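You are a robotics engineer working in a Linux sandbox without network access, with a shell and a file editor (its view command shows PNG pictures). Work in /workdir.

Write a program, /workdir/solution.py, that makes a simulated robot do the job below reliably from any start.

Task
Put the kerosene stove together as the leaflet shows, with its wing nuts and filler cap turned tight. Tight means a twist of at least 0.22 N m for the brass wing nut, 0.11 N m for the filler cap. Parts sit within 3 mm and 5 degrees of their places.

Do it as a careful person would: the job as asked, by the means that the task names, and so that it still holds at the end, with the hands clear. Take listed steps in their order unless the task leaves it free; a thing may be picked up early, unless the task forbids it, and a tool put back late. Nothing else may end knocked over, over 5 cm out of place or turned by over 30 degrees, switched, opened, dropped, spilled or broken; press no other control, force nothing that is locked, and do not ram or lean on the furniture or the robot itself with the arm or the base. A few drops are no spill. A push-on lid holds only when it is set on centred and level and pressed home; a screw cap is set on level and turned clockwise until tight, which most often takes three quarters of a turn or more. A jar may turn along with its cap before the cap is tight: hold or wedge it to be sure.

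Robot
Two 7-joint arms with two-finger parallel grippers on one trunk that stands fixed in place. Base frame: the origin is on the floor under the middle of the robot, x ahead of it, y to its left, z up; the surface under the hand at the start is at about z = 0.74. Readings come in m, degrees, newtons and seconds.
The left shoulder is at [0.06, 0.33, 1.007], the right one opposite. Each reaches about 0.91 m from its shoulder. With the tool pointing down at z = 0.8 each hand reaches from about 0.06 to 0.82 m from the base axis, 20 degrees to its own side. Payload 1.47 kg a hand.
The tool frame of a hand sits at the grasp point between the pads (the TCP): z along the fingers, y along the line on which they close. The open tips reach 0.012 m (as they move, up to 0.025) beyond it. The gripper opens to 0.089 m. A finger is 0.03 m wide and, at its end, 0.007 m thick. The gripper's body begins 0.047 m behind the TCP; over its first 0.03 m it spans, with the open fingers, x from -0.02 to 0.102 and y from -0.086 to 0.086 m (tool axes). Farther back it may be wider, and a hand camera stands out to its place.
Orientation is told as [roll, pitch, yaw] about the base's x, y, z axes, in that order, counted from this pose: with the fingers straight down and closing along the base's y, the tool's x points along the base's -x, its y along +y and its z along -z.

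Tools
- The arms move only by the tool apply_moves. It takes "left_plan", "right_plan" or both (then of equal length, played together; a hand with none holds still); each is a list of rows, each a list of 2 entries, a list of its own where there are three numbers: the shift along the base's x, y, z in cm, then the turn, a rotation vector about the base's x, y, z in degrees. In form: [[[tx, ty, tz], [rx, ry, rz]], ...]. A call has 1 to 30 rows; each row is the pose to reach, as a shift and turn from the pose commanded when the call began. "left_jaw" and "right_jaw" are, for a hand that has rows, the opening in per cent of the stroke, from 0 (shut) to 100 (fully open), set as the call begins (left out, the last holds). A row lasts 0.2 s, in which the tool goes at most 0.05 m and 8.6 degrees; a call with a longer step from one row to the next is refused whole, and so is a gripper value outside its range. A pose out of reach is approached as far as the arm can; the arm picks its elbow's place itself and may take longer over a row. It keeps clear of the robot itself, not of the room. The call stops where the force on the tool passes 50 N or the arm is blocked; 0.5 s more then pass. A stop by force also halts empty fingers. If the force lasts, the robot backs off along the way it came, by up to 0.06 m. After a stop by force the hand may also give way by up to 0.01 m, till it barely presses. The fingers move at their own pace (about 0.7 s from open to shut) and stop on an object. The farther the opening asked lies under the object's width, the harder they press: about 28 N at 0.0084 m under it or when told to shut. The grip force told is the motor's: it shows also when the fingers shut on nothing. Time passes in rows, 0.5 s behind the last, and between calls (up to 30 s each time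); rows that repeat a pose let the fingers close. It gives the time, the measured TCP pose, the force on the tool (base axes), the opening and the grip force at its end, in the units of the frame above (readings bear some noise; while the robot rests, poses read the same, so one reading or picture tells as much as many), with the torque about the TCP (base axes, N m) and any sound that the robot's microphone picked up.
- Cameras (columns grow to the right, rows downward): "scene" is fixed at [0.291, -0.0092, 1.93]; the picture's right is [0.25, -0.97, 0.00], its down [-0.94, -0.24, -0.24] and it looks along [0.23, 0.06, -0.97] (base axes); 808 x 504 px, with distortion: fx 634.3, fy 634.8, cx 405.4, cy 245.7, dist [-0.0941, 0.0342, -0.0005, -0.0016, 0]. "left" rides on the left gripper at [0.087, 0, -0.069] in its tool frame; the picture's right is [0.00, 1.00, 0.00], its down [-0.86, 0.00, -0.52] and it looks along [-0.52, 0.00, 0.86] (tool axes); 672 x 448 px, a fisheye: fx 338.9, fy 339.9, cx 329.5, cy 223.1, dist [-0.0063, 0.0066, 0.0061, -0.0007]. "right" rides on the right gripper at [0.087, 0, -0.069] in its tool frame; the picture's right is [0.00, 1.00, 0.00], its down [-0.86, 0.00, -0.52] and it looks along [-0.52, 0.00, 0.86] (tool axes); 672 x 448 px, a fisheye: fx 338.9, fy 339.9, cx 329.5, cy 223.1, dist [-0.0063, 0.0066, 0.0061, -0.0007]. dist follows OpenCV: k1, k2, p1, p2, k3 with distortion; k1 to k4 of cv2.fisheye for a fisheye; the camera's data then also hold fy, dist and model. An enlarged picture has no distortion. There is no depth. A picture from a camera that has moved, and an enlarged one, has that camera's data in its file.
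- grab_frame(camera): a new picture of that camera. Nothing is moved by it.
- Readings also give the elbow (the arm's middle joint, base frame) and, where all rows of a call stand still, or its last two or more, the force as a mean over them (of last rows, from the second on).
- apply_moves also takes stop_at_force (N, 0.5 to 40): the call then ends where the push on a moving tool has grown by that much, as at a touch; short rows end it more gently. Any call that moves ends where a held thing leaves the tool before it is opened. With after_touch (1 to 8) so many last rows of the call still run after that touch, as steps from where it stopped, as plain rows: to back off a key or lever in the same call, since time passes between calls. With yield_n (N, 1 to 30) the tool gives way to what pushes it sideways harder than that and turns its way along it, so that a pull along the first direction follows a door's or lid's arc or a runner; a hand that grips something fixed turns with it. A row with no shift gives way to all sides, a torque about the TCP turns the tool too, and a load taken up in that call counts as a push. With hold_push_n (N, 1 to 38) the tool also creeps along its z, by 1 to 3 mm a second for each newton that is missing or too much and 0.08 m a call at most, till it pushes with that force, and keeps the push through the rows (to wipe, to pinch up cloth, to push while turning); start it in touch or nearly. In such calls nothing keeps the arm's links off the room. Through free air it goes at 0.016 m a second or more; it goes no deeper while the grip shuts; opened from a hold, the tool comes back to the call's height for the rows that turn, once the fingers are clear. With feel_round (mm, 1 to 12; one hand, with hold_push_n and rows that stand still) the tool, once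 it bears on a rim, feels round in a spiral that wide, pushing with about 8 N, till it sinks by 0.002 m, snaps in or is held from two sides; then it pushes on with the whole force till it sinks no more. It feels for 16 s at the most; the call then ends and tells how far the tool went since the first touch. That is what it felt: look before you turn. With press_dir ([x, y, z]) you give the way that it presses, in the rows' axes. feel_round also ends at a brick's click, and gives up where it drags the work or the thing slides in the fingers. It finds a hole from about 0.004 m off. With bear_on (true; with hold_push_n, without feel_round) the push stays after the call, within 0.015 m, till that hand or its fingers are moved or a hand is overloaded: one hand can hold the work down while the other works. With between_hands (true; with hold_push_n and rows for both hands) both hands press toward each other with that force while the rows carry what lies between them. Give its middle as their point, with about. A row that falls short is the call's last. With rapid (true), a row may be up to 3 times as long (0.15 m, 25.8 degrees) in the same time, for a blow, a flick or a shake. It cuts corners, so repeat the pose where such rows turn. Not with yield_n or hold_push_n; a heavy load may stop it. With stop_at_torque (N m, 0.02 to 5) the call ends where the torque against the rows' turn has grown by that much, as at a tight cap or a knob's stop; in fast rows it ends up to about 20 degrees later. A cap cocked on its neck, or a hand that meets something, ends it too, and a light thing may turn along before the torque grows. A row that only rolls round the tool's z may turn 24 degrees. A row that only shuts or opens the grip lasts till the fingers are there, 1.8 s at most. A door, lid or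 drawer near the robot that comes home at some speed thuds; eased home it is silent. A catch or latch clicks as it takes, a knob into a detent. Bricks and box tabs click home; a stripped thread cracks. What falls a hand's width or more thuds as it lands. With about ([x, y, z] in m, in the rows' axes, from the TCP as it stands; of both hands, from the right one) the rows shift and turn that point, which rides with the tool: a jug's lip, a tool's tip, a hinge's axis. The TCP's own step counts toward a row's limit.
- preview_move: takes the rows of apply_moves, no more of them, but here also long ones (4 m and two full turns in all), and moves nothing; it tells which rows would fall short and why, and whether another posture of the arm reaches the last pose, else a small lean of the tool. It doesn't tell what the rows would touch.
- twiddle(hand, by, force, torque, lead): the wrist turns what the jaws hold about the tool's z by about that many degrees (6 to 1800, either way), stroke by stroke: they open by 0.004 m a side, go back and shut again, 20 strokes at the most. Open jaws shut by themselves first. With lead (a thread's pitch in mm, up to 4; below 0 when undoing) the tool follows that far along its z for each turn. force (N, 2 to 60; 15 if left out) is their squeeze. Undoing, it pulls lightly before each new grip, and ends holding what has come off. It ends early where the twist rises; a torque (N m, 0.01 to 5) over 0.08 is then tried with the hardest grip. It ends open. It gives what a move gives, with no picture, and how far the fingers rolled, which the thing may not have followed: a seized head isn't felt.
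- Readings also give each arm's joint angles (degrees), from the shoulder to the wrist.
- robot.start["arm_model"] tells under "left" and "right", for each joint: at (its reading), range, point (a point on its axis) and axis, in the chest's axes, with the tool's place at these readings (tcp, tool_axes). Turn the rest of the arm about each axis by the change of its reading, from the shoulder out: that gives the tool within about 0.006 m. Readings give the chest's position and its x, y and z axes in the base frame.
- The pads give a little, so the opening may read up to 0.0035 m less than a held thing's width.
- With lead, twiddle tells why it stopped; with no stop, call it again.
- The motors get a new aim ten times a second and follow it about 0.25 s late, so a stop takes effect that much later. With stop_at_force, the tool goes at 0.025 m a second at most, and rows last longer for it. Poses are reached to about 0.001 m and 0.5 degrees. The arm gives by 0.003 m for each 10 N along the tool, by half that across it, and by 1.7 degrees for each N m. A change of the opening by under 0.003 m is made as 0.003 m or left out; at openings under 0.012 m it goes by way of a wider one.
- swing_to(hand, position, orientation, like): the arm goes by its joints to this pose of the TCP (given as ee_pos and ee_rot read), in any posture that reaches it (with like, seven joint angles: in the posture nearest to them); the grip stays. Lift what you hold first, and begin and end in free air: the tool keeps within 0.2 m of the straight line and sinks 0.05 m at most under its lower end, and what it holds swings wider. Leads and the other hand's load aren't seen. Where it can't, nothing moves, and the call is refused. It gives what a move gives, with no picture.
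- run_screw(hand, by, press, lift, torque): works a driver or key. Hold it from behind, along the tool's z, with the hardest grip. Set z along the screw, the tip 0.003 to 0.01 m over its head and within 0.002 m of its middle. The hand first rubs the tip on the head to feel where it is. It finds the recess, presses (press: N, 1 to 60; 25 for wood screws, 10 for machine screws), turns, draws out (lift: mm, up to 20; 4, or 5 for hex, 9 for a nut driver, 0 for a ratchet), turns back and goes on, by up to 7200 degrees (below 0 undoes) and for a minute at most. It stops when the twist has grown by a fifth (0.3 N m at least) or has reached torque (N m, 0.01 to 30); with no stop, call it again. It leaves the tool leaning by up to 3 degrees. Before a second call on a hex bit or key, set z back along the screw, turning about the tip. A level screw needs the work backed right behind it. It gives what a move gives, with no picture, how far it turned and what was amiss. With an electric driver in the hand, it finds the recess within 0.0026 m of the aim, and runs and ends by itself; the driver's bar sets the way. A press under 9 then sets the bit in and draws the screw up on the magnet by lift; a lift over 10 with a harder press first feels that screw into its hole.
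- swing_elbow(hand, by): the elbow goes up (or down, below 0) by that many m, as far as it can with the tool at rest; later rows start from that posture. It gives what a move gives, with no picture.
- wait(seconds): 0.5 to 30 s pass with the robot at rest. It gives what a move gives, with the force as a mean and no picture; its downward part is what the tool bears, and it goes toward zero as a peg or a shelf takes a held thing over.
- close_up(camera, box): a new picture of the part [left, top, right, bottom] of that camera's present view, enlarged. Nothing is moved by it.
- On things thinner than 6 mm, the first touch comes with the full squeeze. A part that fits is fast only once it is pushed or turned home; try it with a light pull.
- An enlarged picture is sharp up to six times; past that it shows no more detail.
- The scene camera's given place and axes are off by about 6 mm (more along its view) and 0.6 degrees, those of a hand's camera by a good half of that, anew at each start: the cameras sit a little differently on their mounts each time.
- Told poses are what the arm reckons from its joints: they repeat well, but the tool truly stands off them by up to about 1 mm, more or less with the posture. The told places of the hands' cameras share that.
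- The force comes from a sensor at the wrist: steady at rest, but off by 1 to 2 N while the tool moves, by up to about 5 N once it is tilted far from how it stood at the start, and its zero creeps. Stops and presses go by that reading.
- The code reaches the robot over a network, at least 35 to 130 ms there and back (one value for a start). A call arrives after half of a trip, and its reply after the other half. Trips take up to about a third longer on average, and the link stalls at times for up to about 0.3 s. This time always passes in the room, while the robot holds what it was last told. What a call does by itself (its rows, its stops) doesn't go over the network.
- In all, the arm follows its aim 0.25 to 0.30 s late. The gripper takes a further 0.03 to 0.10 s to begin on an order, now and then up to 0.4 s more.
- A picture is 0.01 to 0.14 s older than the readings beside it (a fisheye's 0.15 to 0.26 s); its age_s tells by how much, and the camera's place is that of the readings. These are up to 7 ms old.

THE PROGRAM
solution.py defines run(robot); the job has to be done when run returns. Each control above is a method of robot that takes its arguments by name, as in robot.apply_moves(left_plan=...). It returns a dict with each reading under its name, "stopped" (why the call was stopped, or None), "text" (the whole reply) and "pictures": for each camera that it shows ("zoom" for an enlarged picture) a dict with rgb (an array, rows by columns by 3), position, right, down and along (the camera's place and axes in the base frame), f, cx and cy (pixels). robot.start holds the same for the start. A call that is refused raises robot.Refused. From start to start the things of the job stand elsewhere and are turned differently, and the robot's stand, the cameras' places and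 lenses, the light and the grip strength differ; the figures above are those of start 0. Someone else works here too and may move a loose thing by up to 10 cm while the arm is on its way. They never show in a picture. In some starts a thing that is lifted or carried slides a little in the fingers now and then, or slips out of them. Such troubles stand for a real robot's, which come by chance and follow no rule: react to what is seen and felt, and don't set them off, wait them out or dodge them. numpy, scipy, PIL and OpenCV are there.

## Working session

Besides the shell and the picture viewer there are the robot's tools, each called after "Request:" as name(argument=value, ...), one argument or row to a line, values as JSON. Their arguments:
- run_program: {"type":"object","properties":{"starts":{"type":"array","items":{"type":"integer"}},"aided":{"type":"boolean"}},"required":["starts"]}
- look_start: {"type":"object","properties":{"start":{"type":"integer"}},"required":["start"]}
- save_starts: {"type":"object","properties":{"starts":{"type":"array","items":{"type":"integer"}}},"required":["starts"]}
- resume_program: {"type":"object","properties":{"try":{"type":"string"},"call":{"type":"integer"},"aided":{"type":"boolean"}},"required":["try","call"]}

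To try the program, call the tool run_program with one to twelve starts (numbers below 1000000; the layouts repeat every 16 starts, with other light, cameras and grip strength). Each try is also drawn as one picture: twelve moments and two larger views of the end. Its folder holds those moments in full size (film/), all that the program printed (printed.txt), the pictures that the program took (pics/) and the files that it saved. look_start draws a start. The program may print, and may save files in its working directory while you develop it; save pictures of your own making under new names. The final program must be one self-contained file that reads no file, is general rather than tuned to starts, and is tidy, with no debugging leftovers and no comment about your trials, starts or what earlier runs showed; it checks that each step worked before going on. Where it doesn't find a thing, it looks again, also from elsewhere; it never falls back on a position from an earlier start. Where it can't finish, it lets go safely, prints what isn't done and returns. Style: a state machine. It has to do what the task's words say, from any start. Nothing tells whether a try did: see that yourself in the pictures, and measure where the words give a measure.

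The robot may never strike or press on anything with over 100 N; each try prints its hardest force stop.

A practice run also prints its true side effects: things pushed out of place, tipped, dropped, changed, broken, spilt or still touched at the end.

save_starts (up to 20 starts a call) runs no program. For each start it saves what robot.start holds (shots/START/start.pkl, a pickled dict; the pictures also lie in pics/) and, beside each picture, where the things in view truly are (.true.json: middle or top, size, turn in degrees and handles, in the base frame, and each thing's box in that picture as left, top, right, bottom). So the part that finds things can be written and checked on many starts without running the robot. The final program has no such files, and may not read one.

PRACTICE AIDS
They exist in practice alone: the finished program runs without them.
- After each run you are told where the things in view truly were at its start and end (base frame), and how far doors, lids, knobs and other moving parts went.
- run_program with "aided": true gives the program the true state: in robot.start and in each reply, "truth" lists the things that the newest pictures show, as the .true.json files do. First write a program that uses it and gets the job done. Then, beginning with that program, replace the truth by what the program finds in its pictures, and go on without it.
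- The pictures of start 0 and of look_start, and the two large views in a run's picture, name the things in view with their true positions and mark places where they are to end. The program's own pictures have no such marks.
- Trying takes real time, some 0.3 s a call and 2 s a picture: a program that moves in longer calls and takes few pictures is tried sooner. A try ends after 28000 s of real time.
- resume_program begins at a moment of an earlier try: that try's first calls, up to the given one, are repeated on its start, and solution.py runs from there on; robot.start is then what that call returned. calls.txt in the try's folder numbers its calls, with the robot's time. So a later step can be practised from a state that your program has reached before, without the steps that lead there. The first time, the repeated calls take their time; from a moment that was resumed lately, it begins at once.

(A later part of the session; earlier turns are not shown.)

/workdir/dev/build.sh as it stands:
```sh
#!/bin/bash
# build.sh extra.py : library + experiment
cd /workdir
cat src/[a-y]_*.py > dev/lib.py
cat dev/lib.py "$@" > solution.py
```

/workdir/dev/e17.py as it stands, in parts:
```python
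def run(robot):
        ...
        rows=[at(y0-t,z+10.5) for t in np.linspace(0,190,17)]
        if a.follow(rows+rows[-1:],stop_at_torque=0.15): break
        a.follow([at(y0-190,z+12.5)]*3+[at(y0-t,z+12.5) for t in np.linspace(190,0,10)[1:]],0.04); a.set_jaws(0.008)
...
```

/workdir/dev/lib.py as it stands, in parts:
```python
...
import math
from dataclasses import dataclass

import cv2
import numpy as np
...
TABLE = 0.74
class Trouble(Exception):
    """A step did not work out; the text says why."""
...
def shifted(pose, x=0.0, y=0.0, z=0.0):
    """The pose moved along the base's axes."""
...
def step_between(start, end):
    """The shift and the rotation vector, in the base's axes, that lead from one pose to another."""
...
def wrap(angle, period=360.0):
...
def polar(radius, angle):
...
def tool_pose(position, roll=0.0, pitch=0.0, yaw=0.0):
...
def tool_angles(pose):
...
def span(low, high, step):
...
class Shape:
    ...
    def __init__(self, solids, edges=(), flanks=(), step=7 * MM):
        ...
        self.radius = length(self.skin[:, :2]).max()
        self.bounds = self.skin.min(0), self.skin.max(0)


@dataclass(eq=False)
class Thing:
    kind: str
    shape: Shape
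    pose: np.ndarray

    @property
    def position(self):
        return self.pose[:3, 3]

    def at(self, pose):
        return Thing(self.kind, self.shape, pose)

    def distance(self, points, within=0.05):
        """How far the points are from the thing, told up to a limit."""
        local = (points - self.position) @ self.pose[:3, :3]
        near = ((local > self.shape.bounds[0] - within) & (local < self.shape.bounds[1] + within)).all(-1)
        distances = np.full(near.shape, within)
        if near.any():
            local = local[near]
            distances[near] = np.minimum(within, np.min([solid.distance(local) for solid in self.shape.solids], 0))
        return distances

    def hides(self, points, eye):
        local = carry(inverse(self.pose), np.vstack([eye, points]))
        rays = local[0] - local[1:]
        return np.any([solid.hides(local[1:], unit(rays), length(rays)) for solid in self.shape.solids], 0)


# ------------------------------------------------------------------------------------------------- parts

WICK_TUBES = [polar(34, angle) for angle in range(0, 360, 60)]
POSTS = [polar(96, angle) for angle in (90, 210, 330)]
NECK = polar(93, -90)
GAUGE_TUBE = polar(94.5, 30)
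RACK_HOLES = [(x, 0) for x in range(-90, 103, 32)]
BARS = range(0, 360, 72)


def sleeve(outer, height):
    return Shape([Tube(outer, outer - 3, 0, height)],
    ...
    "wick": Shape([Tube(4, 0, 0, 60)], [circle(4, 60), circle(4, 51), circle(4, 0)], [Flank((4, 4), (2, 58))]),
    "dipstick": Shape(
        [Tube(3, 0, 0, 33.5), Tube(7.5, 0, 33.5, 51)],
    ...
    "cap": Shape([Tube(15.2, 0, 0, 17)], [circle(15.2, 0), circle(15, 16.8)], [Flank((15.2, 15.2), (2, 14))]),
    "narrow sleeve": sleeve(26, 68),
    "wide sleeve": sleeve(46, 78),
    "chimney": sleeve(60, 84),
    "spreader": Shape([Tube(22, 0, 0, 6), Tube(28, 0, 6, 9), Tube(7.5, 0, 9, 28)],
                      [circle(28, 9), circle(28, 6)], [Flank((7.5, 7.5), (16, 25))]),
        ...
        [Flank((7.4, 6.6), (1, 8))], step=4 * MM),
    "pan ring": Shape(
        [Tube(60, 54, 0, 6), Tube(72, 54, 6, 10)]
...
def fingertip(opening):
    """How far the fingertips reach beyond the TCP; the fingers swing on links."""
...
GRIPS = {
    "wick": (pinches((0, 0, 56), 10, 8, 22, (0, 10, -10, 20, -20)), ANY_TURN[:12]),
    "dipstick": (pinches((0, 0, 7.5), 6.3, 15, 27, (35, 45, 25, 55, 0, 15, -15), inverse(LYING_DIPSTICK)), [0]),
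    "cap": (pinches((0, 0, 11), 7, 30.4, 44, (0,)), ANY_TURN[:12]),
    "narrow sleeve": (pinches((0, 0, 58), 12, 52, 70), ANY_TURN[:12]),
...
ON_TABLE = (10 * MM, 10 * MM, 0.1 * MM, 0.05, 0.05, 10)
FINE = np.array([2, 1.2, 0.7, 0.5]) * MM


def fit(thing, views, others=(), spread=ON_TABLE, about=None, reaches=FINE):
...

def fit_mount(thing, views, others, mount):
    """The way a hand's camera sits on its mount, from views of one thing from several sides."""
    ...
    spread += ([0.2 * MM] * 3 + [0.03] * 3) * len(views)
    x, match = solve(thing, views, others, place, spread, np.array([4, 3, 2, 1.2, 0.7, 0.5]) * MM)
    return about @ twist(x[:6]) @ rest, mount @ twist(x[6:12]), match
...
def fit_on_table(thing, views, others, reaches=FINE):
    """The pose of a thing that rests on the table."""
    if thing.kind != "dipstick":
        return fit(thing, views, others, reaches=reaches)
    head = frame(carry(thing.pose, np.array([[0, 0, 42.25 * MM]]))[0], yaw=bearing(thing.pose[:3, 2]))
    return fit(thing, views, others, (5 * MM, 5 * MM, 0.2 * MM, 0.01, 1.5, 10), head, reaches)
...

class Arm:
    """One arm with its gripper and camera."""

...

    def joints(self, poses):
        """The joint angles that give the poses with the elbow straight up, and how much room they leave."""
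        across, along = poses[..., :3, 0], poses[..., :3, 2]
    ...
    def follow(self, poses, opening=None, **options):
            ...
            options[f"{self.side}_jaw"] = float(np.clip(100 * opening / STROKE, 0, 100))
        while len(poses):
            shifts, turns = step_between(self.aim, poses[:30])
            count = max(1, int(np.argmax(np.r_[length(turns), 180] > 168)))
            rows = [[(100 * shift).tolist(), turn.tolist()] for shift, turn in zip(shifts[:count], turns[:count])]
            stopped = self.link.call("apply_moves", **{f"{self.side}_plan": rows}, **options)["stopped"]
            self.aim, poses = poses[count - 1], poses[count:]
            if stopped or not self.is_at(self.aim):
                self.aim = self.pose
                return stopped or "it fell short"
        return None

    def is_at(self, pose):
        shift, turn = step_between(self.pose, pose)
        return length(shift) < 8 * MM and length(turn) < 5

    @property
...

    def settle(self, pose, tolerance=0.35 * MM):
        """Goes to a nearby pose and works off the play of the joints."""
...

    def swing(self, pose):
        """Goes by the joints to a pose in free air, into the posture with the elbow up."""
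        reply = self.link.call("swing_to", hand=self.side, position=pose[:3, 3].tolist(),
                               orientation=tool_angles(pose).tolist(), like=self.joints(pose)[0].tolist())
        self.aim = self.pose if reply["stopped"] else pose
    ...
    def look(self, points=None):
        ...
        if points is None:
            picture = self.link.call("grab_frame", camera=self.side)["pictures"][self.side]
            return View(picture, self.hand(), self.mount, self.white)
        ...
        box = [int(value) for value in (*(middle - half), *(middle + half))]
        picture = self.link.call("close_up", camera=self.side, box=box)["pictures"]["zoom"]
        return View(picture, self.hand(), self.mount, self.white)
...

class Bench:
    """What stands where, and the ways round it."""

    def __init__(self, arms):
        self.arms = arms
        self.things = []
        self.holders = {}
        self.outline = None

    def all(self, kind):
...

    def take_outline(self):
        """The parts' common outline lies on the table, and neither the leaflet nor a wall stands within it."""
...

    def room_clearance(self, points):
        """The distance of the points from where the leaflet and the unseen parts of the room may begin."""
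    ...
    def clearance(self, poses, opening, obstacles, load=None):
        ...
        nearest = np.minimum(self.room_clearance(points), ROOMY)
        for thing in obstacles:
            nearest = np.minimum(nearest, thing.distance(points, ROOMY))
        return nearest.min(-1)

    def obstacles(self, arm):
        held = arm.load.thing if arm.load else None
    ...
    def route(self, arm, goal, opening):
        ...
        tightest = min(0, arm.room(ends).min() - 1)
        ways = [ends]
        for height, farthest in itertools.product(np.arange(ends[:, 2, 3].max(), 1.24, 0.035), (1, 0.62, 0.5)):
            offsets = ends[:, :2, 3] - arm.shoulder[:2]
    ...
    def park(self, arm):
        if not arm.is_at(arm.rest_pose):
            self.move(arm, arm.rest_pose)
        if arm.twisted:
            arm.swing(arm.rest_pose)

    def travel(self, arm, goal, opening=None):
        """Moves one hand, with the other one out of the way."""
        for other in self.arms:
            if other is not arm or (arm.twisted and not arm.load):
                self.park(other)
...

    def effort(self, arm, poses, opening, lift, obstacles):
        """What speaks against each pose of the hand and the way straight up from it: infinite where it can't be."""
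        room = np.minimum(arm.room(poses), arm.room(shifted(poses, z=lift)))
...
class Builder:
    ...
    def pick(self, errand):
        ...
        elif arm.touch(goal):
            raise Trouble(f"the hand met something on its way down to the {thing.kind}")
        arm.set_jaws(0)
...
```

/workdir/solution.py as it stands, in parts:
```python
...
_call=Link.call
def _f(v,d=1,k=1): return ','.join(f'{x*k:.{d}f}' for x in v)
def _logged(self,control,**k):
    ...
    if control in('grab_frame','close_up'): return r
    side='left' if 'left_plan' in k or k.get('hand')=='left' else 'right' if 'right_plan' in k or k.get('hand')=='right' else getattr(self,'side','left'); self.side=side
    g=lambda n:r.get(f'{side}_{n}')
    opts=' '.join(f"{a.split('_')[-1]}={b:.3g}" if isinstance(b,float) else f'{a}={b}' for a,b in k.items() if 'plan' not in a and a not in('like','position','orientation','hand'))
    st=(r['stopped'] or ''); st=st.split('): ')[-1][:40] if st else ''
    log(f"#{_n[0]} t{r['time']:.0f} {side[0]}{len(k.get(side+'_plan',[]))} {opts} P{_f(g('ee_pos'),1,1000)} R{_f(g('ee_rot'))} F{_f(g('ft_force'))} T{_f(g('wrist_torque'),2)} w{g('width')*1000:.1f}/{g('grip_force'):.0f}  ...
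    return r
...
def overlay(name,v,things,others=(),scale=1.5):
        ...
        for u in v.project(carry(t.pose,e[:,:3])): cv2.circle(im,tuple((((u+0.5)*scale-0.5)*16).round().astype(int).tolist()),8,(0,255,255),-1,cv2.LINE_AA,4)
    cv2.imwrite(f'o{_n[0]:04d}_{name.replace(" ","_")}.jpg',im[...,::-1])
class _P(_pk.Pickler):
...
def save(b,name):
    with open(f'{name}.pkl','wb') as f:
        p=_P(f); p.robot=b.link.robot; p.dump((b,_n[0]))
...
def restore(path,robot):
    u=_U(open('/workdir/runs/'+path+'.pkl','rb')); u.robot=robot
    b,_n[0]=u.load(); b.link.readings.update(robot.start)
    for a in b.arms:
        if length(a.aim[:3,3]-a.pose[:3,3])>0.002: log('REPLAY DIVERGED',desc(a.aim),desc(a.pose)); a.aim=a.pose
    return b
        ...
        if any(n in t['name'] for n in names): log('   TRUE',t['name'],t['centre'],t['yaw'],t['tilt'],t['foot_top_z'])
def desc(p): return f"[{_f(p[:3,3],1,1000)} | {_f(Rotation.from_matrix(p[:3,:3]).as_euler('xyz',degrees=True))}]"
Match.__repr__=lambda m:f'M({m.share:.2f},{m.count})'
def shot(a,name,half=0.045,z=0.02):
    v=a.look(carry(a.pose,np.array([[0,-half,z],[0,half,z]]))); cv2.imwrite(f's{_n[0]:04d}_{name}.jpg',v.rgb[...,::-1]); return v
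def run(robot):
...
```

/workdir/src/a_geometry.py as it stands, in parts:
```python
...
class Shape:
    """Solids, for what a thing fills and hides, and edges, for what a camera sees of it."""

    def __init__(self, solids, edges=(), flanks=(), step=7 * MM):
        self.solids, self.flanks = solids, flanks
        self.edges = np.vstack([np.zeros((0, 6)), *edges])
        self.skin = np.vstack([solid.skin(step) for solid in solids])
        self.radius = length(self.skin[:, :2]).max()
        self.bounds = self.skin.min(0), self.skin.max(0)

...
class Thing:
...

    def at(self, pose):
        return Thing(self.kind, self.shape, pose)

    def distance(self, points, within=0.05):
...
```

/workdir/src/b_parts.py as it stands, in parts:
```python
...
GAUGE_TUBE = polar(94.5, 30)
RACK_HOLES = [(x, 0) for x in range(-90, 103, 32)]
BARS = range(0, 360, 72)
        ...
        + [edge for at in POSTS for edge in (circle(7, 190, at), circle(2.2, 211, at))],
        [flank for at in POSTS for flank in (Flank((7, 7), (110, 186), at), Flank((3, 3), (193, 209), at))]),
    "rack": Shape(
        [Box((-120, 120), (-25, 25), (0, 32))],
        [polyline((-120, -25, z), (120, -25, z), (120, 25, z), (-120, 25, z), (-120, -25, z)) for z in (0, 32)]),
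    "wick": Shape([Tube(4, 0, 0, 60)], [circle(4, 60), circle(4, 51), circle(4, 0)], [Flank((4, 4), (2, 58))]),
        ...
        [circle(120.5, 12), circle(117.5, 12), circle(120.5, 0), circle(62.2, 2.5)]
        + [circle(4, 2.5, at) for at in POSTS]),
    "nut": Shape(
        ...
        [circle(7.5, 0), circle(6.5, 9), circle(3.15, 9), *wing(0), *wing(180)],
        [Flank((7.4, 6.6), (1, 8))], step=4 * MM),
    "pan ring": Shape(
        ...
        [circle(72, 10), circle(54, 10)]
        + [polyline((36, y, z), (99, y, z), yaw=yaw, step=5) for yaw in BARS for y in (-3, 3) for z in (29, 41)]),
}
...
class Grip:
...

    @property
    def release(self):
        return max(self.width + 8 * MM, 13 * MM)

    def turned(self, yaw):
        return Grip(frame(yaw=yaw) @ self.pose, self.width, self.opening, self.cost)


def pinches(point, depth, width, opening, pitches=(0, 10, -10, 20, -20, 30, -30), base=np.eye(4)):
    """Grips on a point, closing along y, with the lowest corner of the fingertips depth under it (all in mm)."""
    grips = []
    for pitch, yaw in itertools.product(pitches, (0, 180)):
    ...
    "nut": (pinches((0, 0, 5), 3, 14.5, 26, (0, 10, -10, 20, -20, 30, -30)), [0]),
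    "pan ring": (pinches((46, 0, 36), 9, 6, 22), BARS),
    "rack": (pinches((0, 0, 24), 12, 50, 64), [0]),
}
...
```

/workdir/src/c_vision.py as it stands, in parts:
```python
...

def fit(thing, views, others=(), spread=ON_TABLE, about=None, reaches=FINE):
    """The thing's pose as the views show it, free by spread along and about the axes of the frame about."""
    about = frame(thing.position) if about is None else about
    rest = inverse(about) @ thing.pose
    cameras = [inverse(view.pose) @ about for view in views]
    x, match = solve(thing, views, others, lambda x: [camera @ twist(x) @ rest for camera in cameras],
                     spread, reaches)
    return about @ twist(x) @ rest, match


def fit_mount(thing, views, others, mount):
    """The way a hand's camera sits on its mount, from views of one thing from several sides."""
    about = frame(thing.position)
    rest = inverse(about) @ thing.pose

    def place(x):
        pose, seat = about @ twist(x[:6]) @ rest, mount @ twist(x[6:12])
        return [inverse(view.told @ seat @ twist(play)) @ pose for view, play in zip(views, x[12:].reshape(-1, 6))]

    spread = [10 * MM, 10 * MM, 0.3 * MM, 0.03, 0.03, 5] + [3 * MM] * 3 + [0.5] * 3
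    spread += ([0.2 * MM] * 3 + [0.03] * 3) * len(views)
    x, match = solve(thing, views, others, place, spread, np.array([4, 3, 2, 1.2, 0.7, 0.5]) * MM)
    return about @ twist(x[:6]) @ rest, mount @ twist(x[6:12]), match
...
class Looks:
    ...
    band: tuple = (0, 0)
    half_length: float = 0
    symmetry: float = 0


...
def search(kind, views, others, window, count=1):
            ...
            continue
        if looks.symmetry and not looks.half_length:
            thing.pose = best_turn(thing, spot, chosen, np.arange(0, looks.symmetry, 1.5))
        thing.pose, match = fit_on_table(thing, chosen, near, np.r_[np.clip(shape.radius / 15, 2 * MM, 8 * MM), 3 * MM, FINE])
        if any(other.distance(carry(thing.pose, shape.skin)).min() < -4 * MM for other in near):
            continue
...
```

```bash
cd /workdir && python - <<'E'
import re
p='src/a_geometry.py'; s=open(p).read()
s=s.replace('''    """Solids, for what a thing fills and hides, and edges, for what a camera sees of it."""

    def __init__(self, solids, edges=(), flanks=(), step=7 * MM):
        self.solids, self.flanks = solids, flanks
''','''    """Solids, for what a thing fills and hides, and edges, for what a camera sees of it.

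    It looks the same again after a turn about z by its period; a round shape has none.
    """

    def __init__(self, solids, edges=(), flanks=(), period=None, step=7 * MM):
        self.solids, self.flanks, self.period = solids, flanks, period
''')
s=s.replace('''    def at(self, pose):
        return Thing(self.kind, self.shape, pose)
''','''    @property
    def middle(self):
        return carry(self.pose, np.mean(self.shape.bounds, 0)[None])[0]

    @property
    def skin(self):
        return carry(self.pose, self.shape.skin)

    def at(self, pose):
        return Thing(self.kind, self.shape, pose)
''')
open(p,'w').write(s)
p='src/b_parts.py'; s=open(p).read()
s=s.replace("Flank((3, 3), (193, 209), at))]),","Flank((3, 3), (193, 209), at))],\n        period=360),")
s=s.replace("(-120, -25, z)) for z in (0, 32)]),","(-120, -25, z)) for z in (0, 32)],\n        period=180),")
s=s.replace("+ [circle(4, 2.5, at) for at in POSTS]),","+ [circle(4, 2.5, at) for at in POSTS], period=120),")
s=s.replace("[Flank((7.4, 6.6), (1, 8))], step=4 * MM),","[Flank((7.4, 6.6), (1, 8))], period=180, step=4 * MM),")
s=s.replace("for y in (-3, 3) for z in (29, 41)]),","for y in (-3, 3) for z in (29, 41)],\n        period=72),")
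s=s.replace("RACK_HOLES = [(x, 0) for x in range(-90, 103, 32)]","RACK_HOLES = [(side * x, 0, 8) for x in range(-90, 103, 32) for side in (-1, 1)]")
s=s.replace('pinches((46, 0, 36), 9, 6, 22), BARS','pinches((53, 0, 36), 9, 6, 22, (0,)), BARS')
s=s.replace('''    "rack": (pinches''','''    "tank": (pinches((0, 0, 106), 3.3, 38, 48, (0, 10, -10)), ANY_TURN[:12]),
    "rack": (pinches''')
open(p,'w').write(s)
p='src/c_vision.py'; s=open(p).read()
old=s[s.index('def fit(thing, views'):s.index('def fit_mount')]
new='''def fit(thing, views, others=(), spread=ON_TABLE, about=None, reaches=FINE):
    """The thing's pose as the views show it, free by spread along and about the axes of the frame about.

    The model's size is a little free too, so that a small error in it isn't taken for a change of distance.
    """
    about = frame(thing.position) if about is None else about
    rest = inverse(about) @ thing.pose
    cameras = [inverse(view.pose) @ about for view in views]
    middle = frame(np.mean(thing.shape.bounds, 0))

    def place(x):
        pose = twist(x[:6]) @ rest @ middle @ np.diag([1 + x[6]] * 3 + [1]) @ inverse(middle)
        return [camera @ pose for camera in cameras]

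    x, match = solve(thing, views, others, place, [*spread, 0.6 * MM / length(np.ptp(thing.shape.bounds, axis=0))], reaches)
    pose = about @ twist(x[:6]) @ rest
    if not thing.shape.period:
        pose = pose @ frame(yaw=-bearing((inverse(thing.pose) @ pose)[:3, 0]))
    return pose, match


'''
s=s.replace(old,new)
s=s.replace("    half_length: float = 0\n    symmetry: float = 0\n","    half_length: float = 0\n")
s=re.sub(r", symmetry=\d+","",s)
s=s.replace('''        if looks.symmetry and not looks.half_length:
            thing.pose = best_turn(thing, spot, chosen, np.arange(0, looks.symmetry, 1.5))
        thing.pose, match = fit_on_table(thing, chosen, near, np.r_[np.clip(shape.radius / 15, 2 * MM, 8 * MM), 3 * MM, FINE])
        if any(other.distance(carry(thing.pose, shape.skin)).min() < -4 * MM for other in near):''','''        if (shape.period or lean(thing.pose) > 45) and not looks.half_length:
            thing.pose = best_turn(thing, spot, chosen, np.arange(0, shape.period or 360, 1.5))
        reaches = np.r_[np.clip(shape.radius / 15, 2 * MM, 8 * MM), 3 * MM, FINE]
        thing.pose, match = fit_on_table(thing, chosen, near, reaches)
        if any(other.distance(thing.skin).min() < -4 * MM for other in near):''')
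open(p,'w').write(s)
E
dev/build.sh
cat > dev/lay2.py <<'E'
from sv import *
import time
out={}
for s in map(int,sys.argv[1:]):
    V,T=load(f'runs/014_start{s}'); W=((0.16,-0.62),(0.92,0.74))
    (sc,tank),=search('tank',V,[],W)
    for vs in (V[:5],V[5:]):
        p,m,ma=fit_mount(tank,clearest(vs,tank.position+(0,0,.1),[],5),[],np.eye(4))
        for v in vs: v.pose=v.told@m
        if vs[0] is V[0]: tank.pose=p
    things=[tank]
    for k,n in list(PARTS.items())[1:]:
        things+=[t for sc,t in search(k,V,things,W,n)]
    rack=[t for t in things if t.kind=='rack'][0]; o=[]; 
    for h in sorted(RACK_HOLES):
        w=Thing('wick',SHAPES['wick'],rack.pose@frame(np.array(h)*MM))
        vs=clearest(V,w.position+(0,0,0.05),things)
        p,m=fit(w,vs,things,(MM,MM,0.1*MM,0.1,0.1,0.1))
        real=min(length(w.position[:2]-t['centre'][:2]) for t in T if 'wick' in t['name'])<0.005
        o.append(f"{'*' if real else ' '}{m.share:.2f}")
        if real: things.append(w)
    print(s,' '.join(o))
    pickle.dump([(t.kind,t.pose) for t in things],open(f'dev/layout{s-16}.pk','wb'))
E
(python dev/lay2.py 16 17 18 19 20 21 & python dev/lay2.py 22 23 24 25 26 27; wait)
```

```text
22  0.25  0.32 *0.72  0.29 *0.78  0.36 *0.80  0.40 *0.78  0.48 *0.76  0.50 *0.76  0.37
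23  0.24  0.35 *0.75  0.37 *0.62  0.24 *0.60  0.37 *0.52  0.32 *0.50  0.41 *0.46  0.21
24  0.18  0.24 *0.77  0.45 *0.66  0.23 *0.64  0.44 *0.66  0.41 *0.68  0.45 *0.55  0.29
25  0.27  0.28 *0.81  0.59 *0.80  0.40 *0.82  0.34 *0.80  0.40 *0.74  0.52 *0.74  0.28
26  0.12  0.27  0.39  0.51 *0.39  0.57 *0.33  0.45 *0.37  0.53 *0.30  0.56 *0.32  0.23
27  0.21  0.15 *0.72  0.35 *0.79  0.26 *0.72  0.28 *0.69  0.38 *0.65  0.17 *0.65  0.15
16  0.29  0.00 *0.83  0.30 *0.75  0.39 *0.77  0.28 *0.74  0.12 *0.73  0.24 *0.79  0.23
17  0.36  0.18  0.36  0.47  0.44  0.45  0.47  0.40  0.45  0.51  0.42  0.46  0.42  0.41
18  0.28  0.24 *0.64  0.36 *0.57  0.34 *0.57  0.38 *0.70  0.43 *0.73  0.41 *0.73  0.32
19  0.17  0.24 *0.70  0.39 *0.69  0.29 *0.70  0.29 *0.69  0.31 *0.67  0.25 *0.66  0.18
20  0.29  0.57  0.37  0.43  0.19  0.25  0.23  0.50  0.33  0.35  0.42  0.46  0.37  0.30
21  0.08  0.02 *0.52  0.27 *0.47  0.36 *0.57  0.31 *0.62  0.48 *0.76  0.39 *0.78  0.38
```

```bash
cd /workdir && cat > dev/t.py <<'E'
from sv import *
ims=[]
for s in (17,20,26):
    V,T=load(f'runs/014_start{s}')
    things=[Thing(k,SHAPES[k],p) for k,p in pickle.load(open(f'dev/layout{s-16}.pk','rb'))]
    rack=[t for t in things if t.kind=='rack'][0]
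    print(rack.position,bearing(rack.pose[:3,0]),[(t['centre'],t['yaw']) for t in T if 'wick' in t['name']][:6])
    for v in clearest(V,rack.middle,[],2):
        im=draw(v,[rack],2.5); c=(v.project(rack.middle[None])[0]*2.5).astype(int); c=np.clip(c,[350,250],[1680-350,1120-250]); ims.append(im[c[1]-250:c[1]+250,c[0]-350:c[0]+350])
mont(ims,'v/a.png',2)
E
python dev/t.py
```

```text
[0.2997 0.2605 0.74  ] 90.71034158167825 [([0.299, 0.357, 0.778], -89.0), ([0.299, 0.325, 0.778], -89.0), ([0.299, 0.293, 0.778], -89.0), ([0.3, 0.261, 0.778], -89.0), ([0.3, 0.229, 0.778], -89.0), ([0.3, 0.197, 0.778], -89.0)]
[0.3458 0.3285 0.74  ] 91.65489223871295 [([0.341, 0.406, 0.778], -88.0), ([0.342, 0.374, 0.778], -88.0), ([0.343, 0.342, 0.778], -88.0), ([0.344, 0.31, 0.778], -88.0), ([0.345, 0.278, 0.778], -88.0), ([0.346, 0.246, 0.778], -88.0)]
[0.3727 0.4249 0.74  ] 94.89200945729348 [([0.362, 0.513, 0.778], -85.0), ([0.364, 0.481, 0.778], -85.0), ([0.367, 0.449, 0.778], -85.0), ([0.369, 0.417, 0.778], -85.0), ([0.372, 0.385, 0.778], -85.0), ([0.374, 0.353, 0.778], -85.0)]
```

View /workdir/v/a.png

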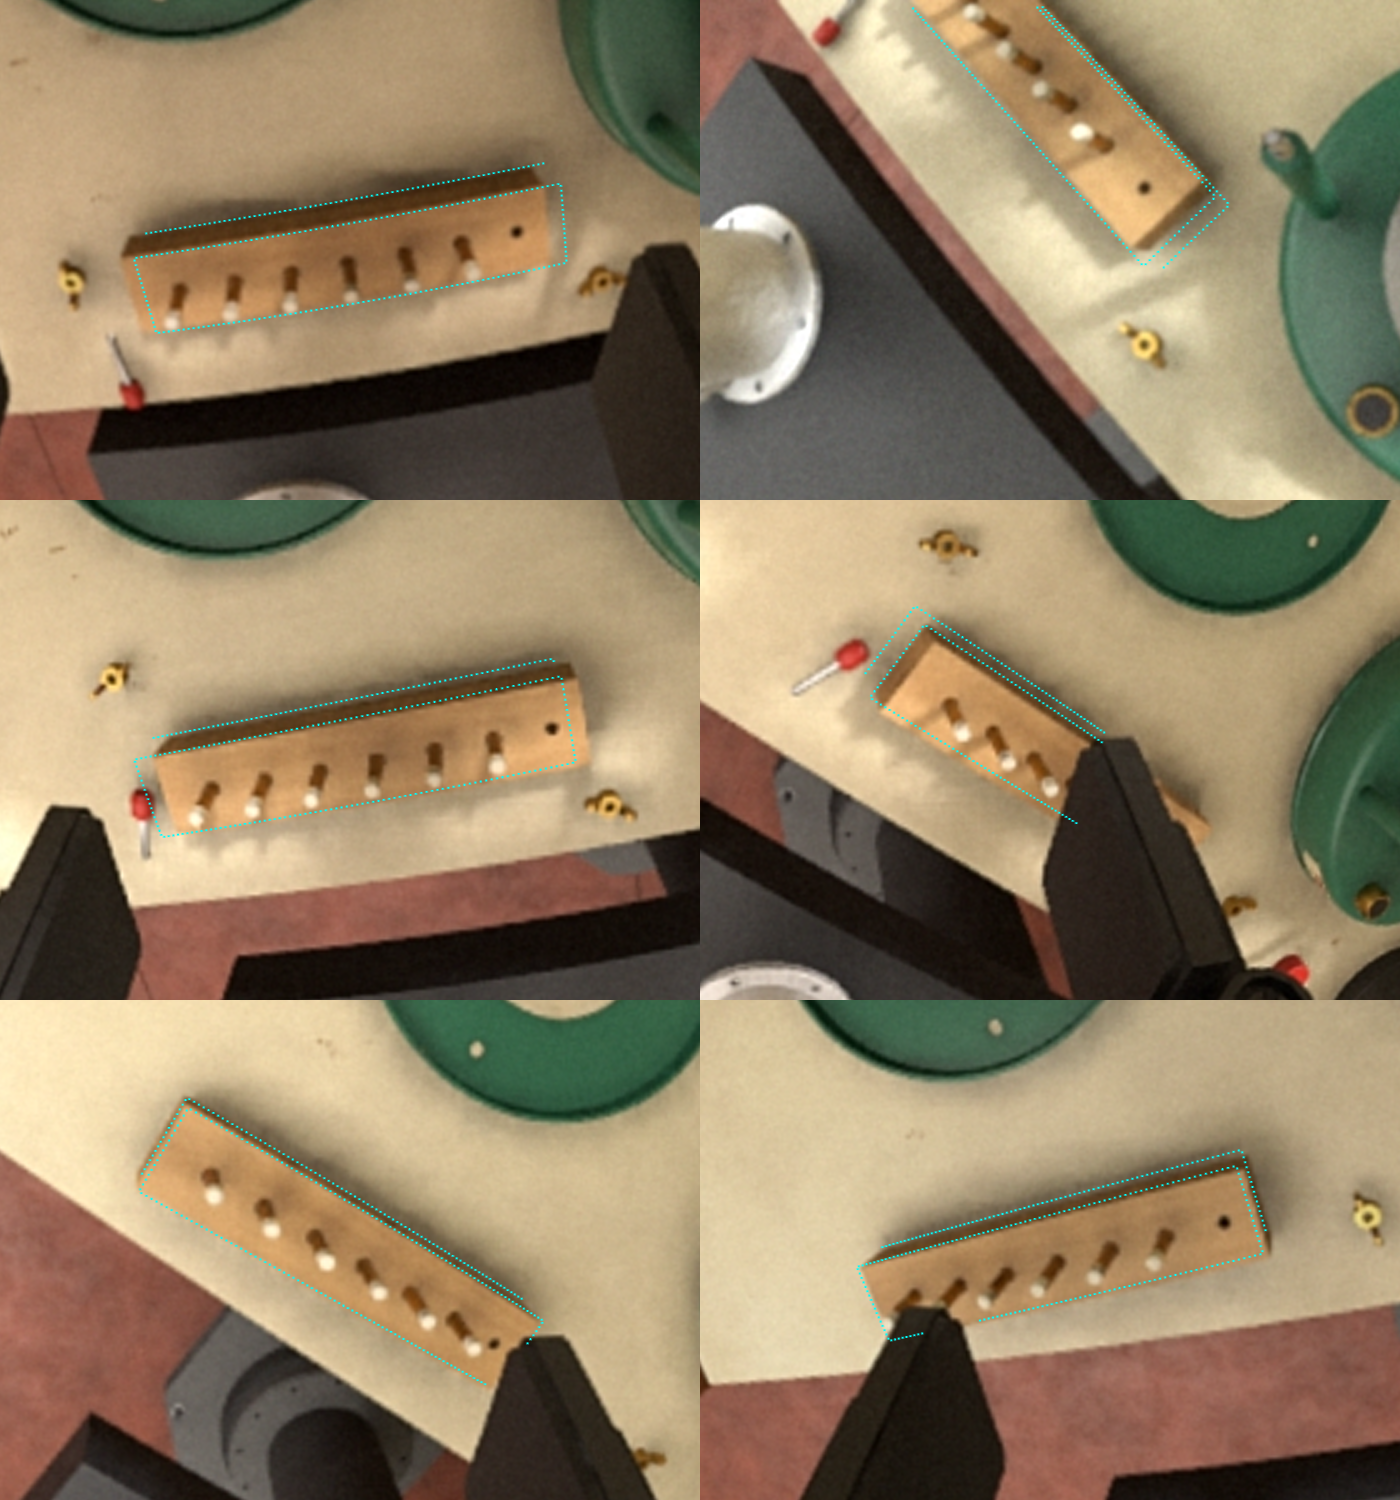

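```bash
cd /workdir && python - <<'E'
import re
p='src/b_parts.py'; s=open(p).read()
s=s.replace("RACK_HOLES = [(side * x, 0, 8) for x in range(-90, 103, 32) for side in (-1, 1)]","RACK_HOLES = [(x, 0, 8) for x in range(-90, 71, 32)]")
s=s[:s.index('@dataclass\nclass Seat')]+'''@dataclass
class Thread:
    """How a part is screwed down, with lengths in mm.

    When set on, it stands slack above its home. The fingertips work at tips above its foot, and the jaws change
    between shut and wide. A winged part is driven by its wings, which lie loosely between the jaws.
    """
    pitch: float
    slack: float
    tips: float
    shut: float
    wide: float
    torque: float
    winged: bool


CAP_THREAD = Thread(2.0, 4.5, 4.0, 0, 42, 0.26, False)
NUT_THREAD = Thread(1.0, 6.5, 10.5, 8, 40, 0.34, True)


@dataclass(eq=False)
class Seat:
    """Where a part belongs on the tank, with heights in mm.

    Its foot is home at level. Counted from there, it is brought at hover, meets its guide at entry, is surely in
    the guide below inside, and is let go at drop or, without one, where it bears.
    """
    kind: str
    spot: tuple
    level: float
    hover: float
    entry: float
    inside: float
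    drop: float = None
    yaws: range = ANY_TURN
    thread: Thread = None

    def pose(self, yaw=0):
        return frame(np.array([*self.spot, self.level]) * MM, yaw=yaw)


MIDDLE = (0, 0)
LEAFLET = [
    *(Seat("wick", spot, 60, 62, 41, 30, drop=9) for spot in WICK_TUBES),
    Seat("dipstick", GAUGE_TUBE, 60, 45, 24, 14, drop=3),
    Seat("cap", NECK, 62, 40, 14, 8, thread=CAP_THREAD),
    Seat("narrow sleeve", MIDDLE, 98.2, 40, 14, 3),
    Seat("spreader", MIDDLE, 160.2, 35, 6, 3),
    Seat("wide sleeve", MIDDLE, 98.2, 105, 71, 6.5, drop=5),
    Seat("chimney", MIDDLE, 98.2, 105, 78, 7, drop=6.5),
    Seat("plate", MIDDLE, 190, 42, 21, 3, yaws=range(0, 360, 120)),
    *(Seat("nut", spot, 192.5, 40, 18.5, 14, thread=NUT_THREAD) for spot in POSTS),
    Seat("pan ring", MIDDLE, 186.5, 50, 6, 3, yaws=range(-90, 270, 72)),
]
ON_THE_TABLE = Seat("any", MIDDLE, 0, 95, 0, 6)
'''
open(p,'w').write(s)

p='src/c_vision.py'; s=open(p).read()
s=s.replace('''FINE = np.array([2, 1.2, 0.7, 0.5]) * MM
''','''FINE = np.array([2, 1.2, 0.7, 0.5]) * MM
COARSE = np.r_[4 * MM, 3 * MM, FINE]
''')
s=s.replace("np.array([4, 3, 2, 1.2, 0.7, 0.5]) * MM)","COARSE)")
s=s.replace('''def fit_mount(''','''def best_fit(thing, poses, *arguments):
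    """The best of the fits that begin at each of the poses."""
    return max((fit(thing.at(pose), *arguments) for pose in poses), key=lambda fitted: fitted[1].share * fitted[1].count)


def fit_mount(''')
s=s.replace('''    if thing.kind != "dipstick":
        return fit(thing, views, others, reaches=reaches)
''','''    if thing.kind == "rack":
        poses = [thing.pose @ frame((x * MM, 0, 0)) for x in (0, -5, 5, -10, 10)]
        return best_fit(thing, poses, views, others, ON_TABLE, None, reaches)
    if thing.kind != "dipstick":
        return fit(thing, views, others, reaches=reaches)
''')
s+='''

def wicks_in(rack, views, others):
    """The wicks in the rack, whose holes lie toward one of its ends."""
    def stocked(yaw):
        wicks = [Thing("wick", SHAPES["wick"], rack.pose @ frame(yaw=yaw) @ frame(np.array(hole) * MM))
                 for hole in RACK_HOLES]
        spread = (2 * MM, 2 * MM, 0.1 * MM, 0.1, 0.1, 0.1)
        fits = [fit(wick, clearest(views, wick.middle + (0, 0, 0.02), others), others, spread) for wick in wicks]
        return sum(match.share for _, match in fits), wicks
    return max(stocked(0), stocked(180), key=lambda entry: entry[0])[1]
'''
open(p,'w').write(s)

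p='src/d_arm.py'; s=open(p).read()
old=s[s.index("        while len(poses):\n"):s.index("    def is_at")]
new='''        while len(poses):
            shifts, turns = step_between(self.aim, poses[:30])
            for index in range(1, len(turns)):
                if length(turns[index] - turns[index - 1]) > 180:
                    turns[index] *= 1 - 360 / length(turns[index])
            count = max(1, int(np.argmax(np.r_[length(turns), 360] > 200)))
            rows = [[(100 * shift).tolist(), turn.tolist()] for shift, turn in zip(shifts[:count], turns[:count])]
            stopped = self.link.call("apply_moves", **{f"{self.side}_plan": rows}, **options)["stopped"]
            self.aim, poses = poses[count - 1], poses[count:]
            if stopped or not self.is_at(self.aim):
                self.aim = self.pose
                return stopped or "it fell short"
        return None

'''
s=s.replace(old,new)
s=s.replace('''    def joints(self, poses):''','''    @property
    def yaw(self):
        return tool_angles(self.aim)[2]

    @property
    def holding(self):
        return self.load is not None and abs(self.opening - self.load.grip.width) < 4.5 * MM

    def joints(self, poses):''')
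old=s[s.index("    def settle"):s.index("    def swing")]
new='''    def settle(self, pose):
        """Goes to a nearby pose and works off the play of the joints."""
        if self.go(pose, step=0.015):
            raise Trouble(f"the {self.side} hand was stopped while lining up")
        for _ in range(3):
            shift = step_between(self.pose, pose)[0][:2]
            if length(shift) < 0.4 * MM:
                return
            self.follow(shifted(pose, *0.5 * shift))
            self.aim = pose

    def roll(self, pose, angle, pace, **options):
        """Takes up the pose, then turns the wrist clockwise by the angle, at most by pace in a row."""
        poses = pose @ frame(yaw=span(0, angle, pace))
        return self.follow([*straight(self.aim, pose), *poses[1:], poses[-1]], **options)

    def rise(self, height):
        """Goes straight up, by as much of the height as is within reach."""
        poses = straight(self.aim, shifted(self.aim, z=height), 0.02)
        poses = poses[:max(1, int(np.argmin(np.r_[self.room(poses), -np.inf] > min(0, self.room(self.aim) - 1))))]
        return self.follow([*poses, poses[-1]])

'''
s=s.replace(old,new)
s=s.replace('''class Arm:
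''','''@dataclass
class Load:
    """What a hand holds, with its pose in the tool frame."""
    thing: Thing
    pose: np.ndarray
    grip: Grip


class Arm:
''')
open(p,'w').write(s)

p='src/e_bench.py'; s=open(p).read()
s=s[:s.index("    def effort(")].rstrip()+'\n'
s=s.replace('''class Bench:
''','''def footprint(*things):
    return cv2.convexHull(np.vstack([thing.skin for thing in things])[:, :2].astype(np.float32))[:, 0]


def outside(outline, point):
    """How far the point lies outside the outline; inside it is below zero."""
    return -cv2.pointPolygonTest(outline, (float(point[0]), float(point[1])), True)


def gap(one, other):
    return min(outside(outline, point) for outline, points in ((one, other), (other, one)) for point in points)


class Bench:
''')
s=s.replace('''    """What stands where, and the ways round it."""
''','''    """What stands where, and the ways round it.

    The parts' common outline lies on the table, and neither the leaflet nor a wall stands within it.
    """
''')
s=s.replace("        self.outline = None\n","        self.outline = np.float32([(0.1, -0.3), (0.7, -0.3), (0.7, 0.4), (0.1, 0.4)])\n")
old=s[s.index("    def take_outline"):s.index("    def room_clearance")]
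s=s.replace(old,'''    def loose(self, kind):
        return [thing for thing in self.all(kind) if self.holders.get(thing) is not self.tank]

    def forget(self, thing):
        for part in (*self.contents(thing), thing):
            self.things.remove(part)
            self.holders.pop(part, None)

''')
s=s.replace('''        for thing in obstacles:
            nearest = np.minimum(nearest, thing.distance(points, ROOMY))
''','''        for thing in obstacles:
            near = (np.abs(points - thing.middle) < thing.shape.reach + ROOMY).all(-1)
            if near.any():
                nearest[near] = np.minimum(nearest[near], thing.distance(points[near], ROOMY))
''')
s=s.replace("        ways = [ends]\n","        ways = [ends] if length(ends[1, :2, 3] - ends[0, :2, 3]) < 0.05 else []\n")
s=s.replace('''        if not arm.is_at(arm.rest_pose):
            self.move(arm, arm.rest_pose)
        if arm.twisted:
            arm.swing(arm.rest_pose)
''','''        try:
            if not arm.is_at(arm.rest_pose):
                self.move(arm, arm.rest_pose)
        except Trouble:
            if not arm.twisted or arm.aim[2, 3] < HEADROOM + 0.1:
                raise
        if arm.twisted:
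            arm.swing(arm.rest_pose)
''')
open(p,'w').write(s)
p='src/a_geometry.py'; s=open(p).read()
s=s.replace('''        self.bounds = self.skin.min(0), self.skin.max(0)
''','''        self.bounds = self.skin.min(0), self.skin.max(0)
        self.reach = length(self.skin - np.mean(self.bounds, 0)).max()
''')
s=s.replace("from dataclasses import dataclass\n","from dataclasses import dataclass\nfrom enum import Enum\n")
open(p,'w').write(s)
p='src/c_vision.py'; s=open(p).read()
s=s.replace("[*spread, 0.6 * MM / length(np.ptp(thing.shape.bounds, axis=0))]","[*spread, 0.3 * MM / thing.shape.reach]")
open(p,'w').write(s)
E
git init -q . 2>/dev/null; mv src/f_task.py dev/old_task.py
cat > src/f_planner.py <<'E'


# ---------------------------------------------------------------------------------------------- planning

POST_REACH = 0.665


@dataclass
class Errand:
    """A part's way to its seat or to another place on the table; the tank and the rack are slid there."""
    thing: Thing
    arm: Arm
    grip: Grip
    goal: np.ndarray
    seat: Seat
    effort: float


class Planner:
    """Chooses what to move next, with which hand and by which grip."""

    def __init__(self, bench):
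        self.bench, self.arms = bench, bench.arms

    def effort(self, arm, poses, opening, lift, obstacles):
        """What speaks against each pose of the hand and the way straight up from it: infinite where it can't be."""
        room = np.minimum(arm.room(poses), arm.room(shifted(poses, z=lift)))
        efforts = np.where(room > 0, np.maximum(0, 25 - room) / 10, np.inf)
        gaps = np.where(room > 0, ROOMY, 0)
        for height in (0, 0.025, 0.05, 0.08, 0.11, 0.14, 0.18):
            free = gaps > MM
            if free.any():
                gaps[free] = np.minimum(gaps[free], self.bench.clearance(shifted(poses[free], z=height), opening, obstacles))
        return efforts + np.where(gaps > MM, np.maximum(0, 8 * MM - gaps) / (4 * MM), np.inf)

    def errand(self, thing, goals=(), seat=ON_THE_TABLE, obstacles=None):
        """The easiest way to pick a thing up and to put it at one of the goals, if there are any; or None."""
        grips, turns = GRIPS[thing.kind]
        if obstacles is None:
            obstacles = self.bench.others(thing, *self.bench.contents(thing))
        drop = (seat.drop or 0) * MM
        best = Errand(thing, None, None, None, seat, np.inf)
        for grip, arm in itertools.product(grips, self.arms):
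            if best.effort <= grip.cost:
                continue
            holds = frame(yaw=np.array(turns)) @ grip.pose
            efforts = grip.cost + self.effort(arm, thing.pose @ holds, grip.opening, LIFT, obstacles)
            known = {}
            for index in np.argsort(efforts):
                if efforts[index] >= best.effort:
                    break
                there = [0.0]
                if len(goals):
                    poses = shifted(goals @ holds[index], z=drop)
                    keys = [tuple(np.round(pose, 4).flat) for pose in poses]
                    if any(key not in known for key in keys):
                        known.update(zip(keys, self.effort(arm, poses, grip.release, seat.hover * MM - drop, obstacles)))
                    there = [known[key] for key in keys]
                if efforts[index] + min(there) < best.effort:
                    goal = goals[np.argmin(there)] if len(goals) else None
                    best = Errand(thing, arm, grip.turned(turns[index]), goal, seat, efforts[index] + min(there))
        return best if best.arm else None

    def to_seat(self, thing, seat, obstacles=None):
        return self.errand(thing, self.bench.tank.pose @ seat.pose(np.array(seat.yaws)), seat, obstacles)

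    def next_errand(self, seat):
        """The errand that fills the seat, or one that has to come before it."""
        first = self.fetch_tank_near() if not self.bench.contents(self.bench.tank) else None
        if seat.kind == "plate":
            first = self.clear_under_plate(seat)
        if first:
            return first
        parts = self.bench.loose(seat.kind)
        errands = filter(None, (self.to_seat(part, seat) for part in parts))
        errand = next(errands, None) if seat.kind == "wick" else min(errands, key=lambda e: e.effort, default=None)
        for part in parts:
            errand = errand or (self.relay(part, seat) if self.errand(part) else self.uncover(part))
        if not errand:
            raise Trouble(f"no hand can bring the {seat.kind} to its place")
        return errand

    def spots(self, thing, kept_free=()):
        """Free places for the thing on the table, the best first."""
        outlines = [footprint(other) for other in self.bench.others(thing)] + list(kept_free)
        tank, radius, rated = self.bench.tank, thing.shape.reach, []
        for spot in itertools.product(span(0.24, 0.76, 0.02), span(-0.5, 0.6, 0.02), [TABLE]):
            if outside(self.bench.outline, spot) < -radius:
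                room = min(length(spot - tank.position) - 0.17, *(outside(outline, spot) for outline in outlines)) - radius
                farthest = max(length(arm.shoulder[:2] - spot[:2]) for arm in self.arms)
                if room > 0.015:
                    rated.append((0.15 * farthest - min(room, 0.06), spot))
        chosen = []
        for _, spot in sorted(rated):
            if all(length(other - spot) > 0.06 for other in chosen):
                chosen.append(np.array(spot))
        return chosen[:16]

    def relay(self, thing, seat=None, kept_free=()):
        """An errand that puts the thing where it is easy to pick up again and, if given, to take to its seat."""
        obstacles = self.bench.others(thing)
        for spot in self.spots(thing, kept_free):
            goals = frame(spot, yaw=np.arange(0, 360, 30)) @ resting(thing.kind)
            if not self.errand(thing, goals):
                continue
            onward = [self.to_seat(thing.at(goal), seat, obstacles) if seat else self.errand(thing.at(goal), obstacles=obstacles)
                      for goal in (goals if thing.shape.period or thing.kind == "dipstick" else goals[:1])]
            efforts = np.resize([errand.effort if errand else np.inf for errand in onward], len(goals))
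            for tolerance in (0.5, 2, 5):
                usable = goals[efforts < efforts.min() + tolerance]
                errand = len(usable) and self.errand(thing, usable)
                if errand:
                    return errand
        return None

    def fetch_tank_near(self):
        """An errand toward having all three posts within reach of an upright hand, or None if they are."""
        tank = self.bench.tank
        posts = carry(tank.pose, np.c_[POSTS, [0] * 3] * MM)[:, :2]

        def farthest(shift):
            return np.min([length(posts + shift - arm.shoulder[:2]) for arm in self.arms], 0).max()

        if farthest(0) < POST_REACH + 0.01:
            return None
        outlines = {thing: footprint(thing) for thing in self.bench.others(tank, *self.bench.holders)}
        base, options = footprint(tank), []
        for shift in np.array(list(itertools.product(span(-0.2, 0.04, 0.01), span(-0.16, 0.16, 0.01))), np.float32):
            if POST_REACH - 0.03 < farthest(shift) < POST_REACH and outside(self.bench.outline, tank.position[:2] + shift) < -0.08:
                swept = cv2.convexHull(np.vstack([base, base + shift]))[:, 0]
                blockers = [thing for thing, outline in outlines.items()
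                            if gap(swept, outline) < 6 * MM or gap(base + shift, outline) < min(0.03, gap(base, outline))]
                options.append((length(shift) + sum(0.02 + 3 * thing.shape.reach for thing in blockers), shift, swept, blockers))
        for _, shift, swept, blockers in sorted(options, key=lambda option: option[0])[:12]:
            if not blockers:
                errand = self.errand(tank, shifted(tank.pose, *shift)[None])
            else:
                errand = blockers[0].kind != "rack" and self.relay(blockers[0], kept_free=[swept])
            if errand:
                return errand
        raise Trouble("the tank is out of reach and can't be drawn nearer")

    def clear_under_plate(self, seat):
        """An errand that moves a nut or the pan ring from where the seated plate would bar the way to it, or None."""
        plate = Thing("plate", SHAPES["plate"], self.bench.tank.pose @ seat.pose())
        for part in self.bench.loose("nut") + self.bench.loose("pan ring"):
            if not self.errand(part, obstacles=[plate, *self.bench.others(part, *self.bench.all("plate"))]):
                errand = self.relay(part)
                if errand:
                    return errand
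        return None

    def uncover(self, part):
        """An errand that moves a neighbour away from a part which no hand can get at, or None."""
        outline = footprint(part)
        neighbours = self.bench.others(part, self.bench.tank, *self.bench.holders)
        for blocker in sorted(neighbours, key=lambda thing: gap(footprint(thing), outline))[:3]:
            rest = self.bench.others(part, blocker, *self.bench.contents(blocker))
            if self.errand(part, obstacles=rest):
                errand = self.nudge(blocker, part, rest) if blocker.kind == "rack" else self.relay(blocker, None, [outline])
                if errand:
                    return errand
        return None

    def nudge(self, rack, part, rest):
        """An errand that slides the rack a little, so that the part beside it can be picked up."""
        options = []
        for distance, heading in itertools.product((0.02, 0.035), range(0, 360, 45)):
            moved = rack.at(shifted(rack.pose, *polar(distance, bearing(rack.pose[:3, 0]) + heading)))
            on_table = outside(self.bench.outline, moved.position) < max(-0.025, outside(self.bench.outline, rack.position))
            if on_table and all(gap(footprint(rack, moved), footprint(thing)) > min(5 * MM, gap(footprint(rack), footprint(thing)) - MM)
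                                for thing in (part, *rest)):
                afterwards, errand = self.errand(part, obstacles=[moved, *rest]), self.errand(rack, moved.pose[None])
                if afterwards and errand:
                    options.append((afterwards.effort + 20 * distance, errand))
        return min(options, key=lambda option: option[0], default=(0, None))[1]

    def set_down(self, arm):
        """An errand that puts what the hand holds on a free place of the table, or None."""
        thing, obstacles = arm.load.thing, self.bench.others(arm.load.thing)
        for spot in self.spots(thing):
            goals = frame(spot, yaw=np.array(ANY_TURN)) @ resting(thing.kind)
            efforts = self.effort(arm, goals @ inverse(arm.load.pose), arm.load.grip.release, LIFT, obstacles)
            if efforts.min() < np.inf:
                return Errand(thing, arm, arm.load.grip, goals[np.argmin(efforts)], ON_THE_TABLE, efforts.min())
        return None

    def turning_room(self, thing, point, thread):
        """The hand that can turn farthest with its TCP at the point, with the highest and the lowest free yaw."""
        arcs = []
        for arm in self.arms:
            yaws = bearing(point - arm.shoulder) + 180 + np.arange(-145, 146, 5)
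            efforts = self.effort(arm, tool_pose(point, yaw=yaws), thread.wide * MM, 0.02, self.bench.others(thing))
            for free, run in itertools.groupby(zip(yaws, efforts), lambda entry: entry[1] < 4):
                run = np.array(list(run))
                if free:
                    arcs.append((min(np.ptp(run[:, 0]), 250) - 10 * run[:, 1].mean(), arm, run[-1, 0], run[0, 0]))
        _, arm, high, low = max(arcs, key=lambda arc: arc[0], default=(0, None, 0, 0))
        if high - low < (195 if thread.winged else 30):
            raise Trouble(f"no hand has room to turn the {thing.kind}")
        excess = max(0, high - low - 220) / 2
        return arm, high - excess, low + excess
E
cat > src/g_task.py <<'E'


# ----------------------------------------------------------------------------------------------- the job

WORKSPACE = ((0.16, -0.62), (0.92, 0.74))
STATIONS = (((20, 0.42, 20), (15, 0.62, 35), (-25, 0.62, 35), (-45, 0.44, 20), (-10, 0.40, 15)),
            ((35, 0.36, 5), (30, 0.60, 25), (-5, 0.68, 30), (-42, 0.62, 25), (-30, 0.34, 5)))
PARTS = {"tank": 1, "plate": 1, "pan ring": 1, "chimney": 1, "wide sleeve": 1, "narrow sleeve": 1, "spreader": 1,
         "rack": 1, "cap": 1, "dipstick": 1, "nut": 3}
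FOUND = 0.2
SEEN = 0.4
PECKS = 1.4 * MM * np.array([(0, 0), (1, 0), (-1, 0), (0, 1), (0, -1), (2, 0), (-2, 0)])
PATIENCE = 8


class State(Enum):
    SURVEY = "survey"
    SEEK = "seek"
    PLAN = "plan"
    FETCH = "fetch"
    PICK = "pick"
    SLIDE = "slide"
    AIM = "aim"
    INSERT = "insert"
    RELEASE = "release"
    TIGHTEN = "tighten"
    RECOVER = "recover"
    FINISH = "finish"
    END = "end"


def around(point, half):
    return point[:2] - half, point[:2] + half


def edges_of(thing):
    return carry(thing.pose, thing.shape.edges[:, :3])


class Builder:
    """The state machine. Each state is a method that gives the next state or raises Trouble."""

    def __init__(self, robot):
        self.link = Link(robot)
        self.arms = [Arm(self.link, side) for side in ("left", "right")]
        self.bench = Bench(self.arms)
        self.planner = Planner(self.bench)
        self.seats = list(LEAFLET)
        self.placed = None
        self.errand = None
        self.last_seen = None
        self.setbacks = 0
        self.misses = 0

    def run(self, state=State.SURVEY):
        while state is not State.END:
            try:
                state = getattr(self, state.value)()
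            except Trouble as trouble:
                print(f"Setback: {trouble}.")
                self.setbacks += 1
                state = State.RECOVER if self.setbacks < PATIENCE + 3 else State.FINISH

    # Looking

    def survey(self):
        """Looks over the table with both hands, sets their cameras right on the tank and finds the parts."""
        for arm in self.arms[::-1]:
            arm.rise(max(0.0, 1.12 - arm.aim[2, 3]))
        for arm in sorted(self.arms, key=lambda arm: -arm.outward * arm.aim[1, 3]):
            arm.swing(arm.rest_pose)
        views = {arm: self.scan(arm) for arm in self.arms}
        found = search("tank", sum(views.values(), []), [], WORKSPACE)
        if not found or found[0][0] < FOUND:
            raise Trouble("the tank isn't to be seen")
        self.bench.things = [found[0][1]]
        for arm in self.arms[::-1]:
            self.calibrate(arm, views[arm])
        self.discover(sum(views.values(), []), WORKSPACE)
        self.bench.outline = footprint(*self.bench.things)
        return State.SEEK if self.missing() else State.PLAN

    def scan(self, arm):
        views = []
        for heading, radius, pitch in STATIONS[self.setbacks % 2]:
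            self.bench.travel(arm, arm.round_shoulder(heading, radius, 1.10, pitch), STROKE)
            views.append(arm.look())
        if arm.white is None:
            arm.white = table_colour(views)
        for view in views:
            view.white = arm.white
        return views

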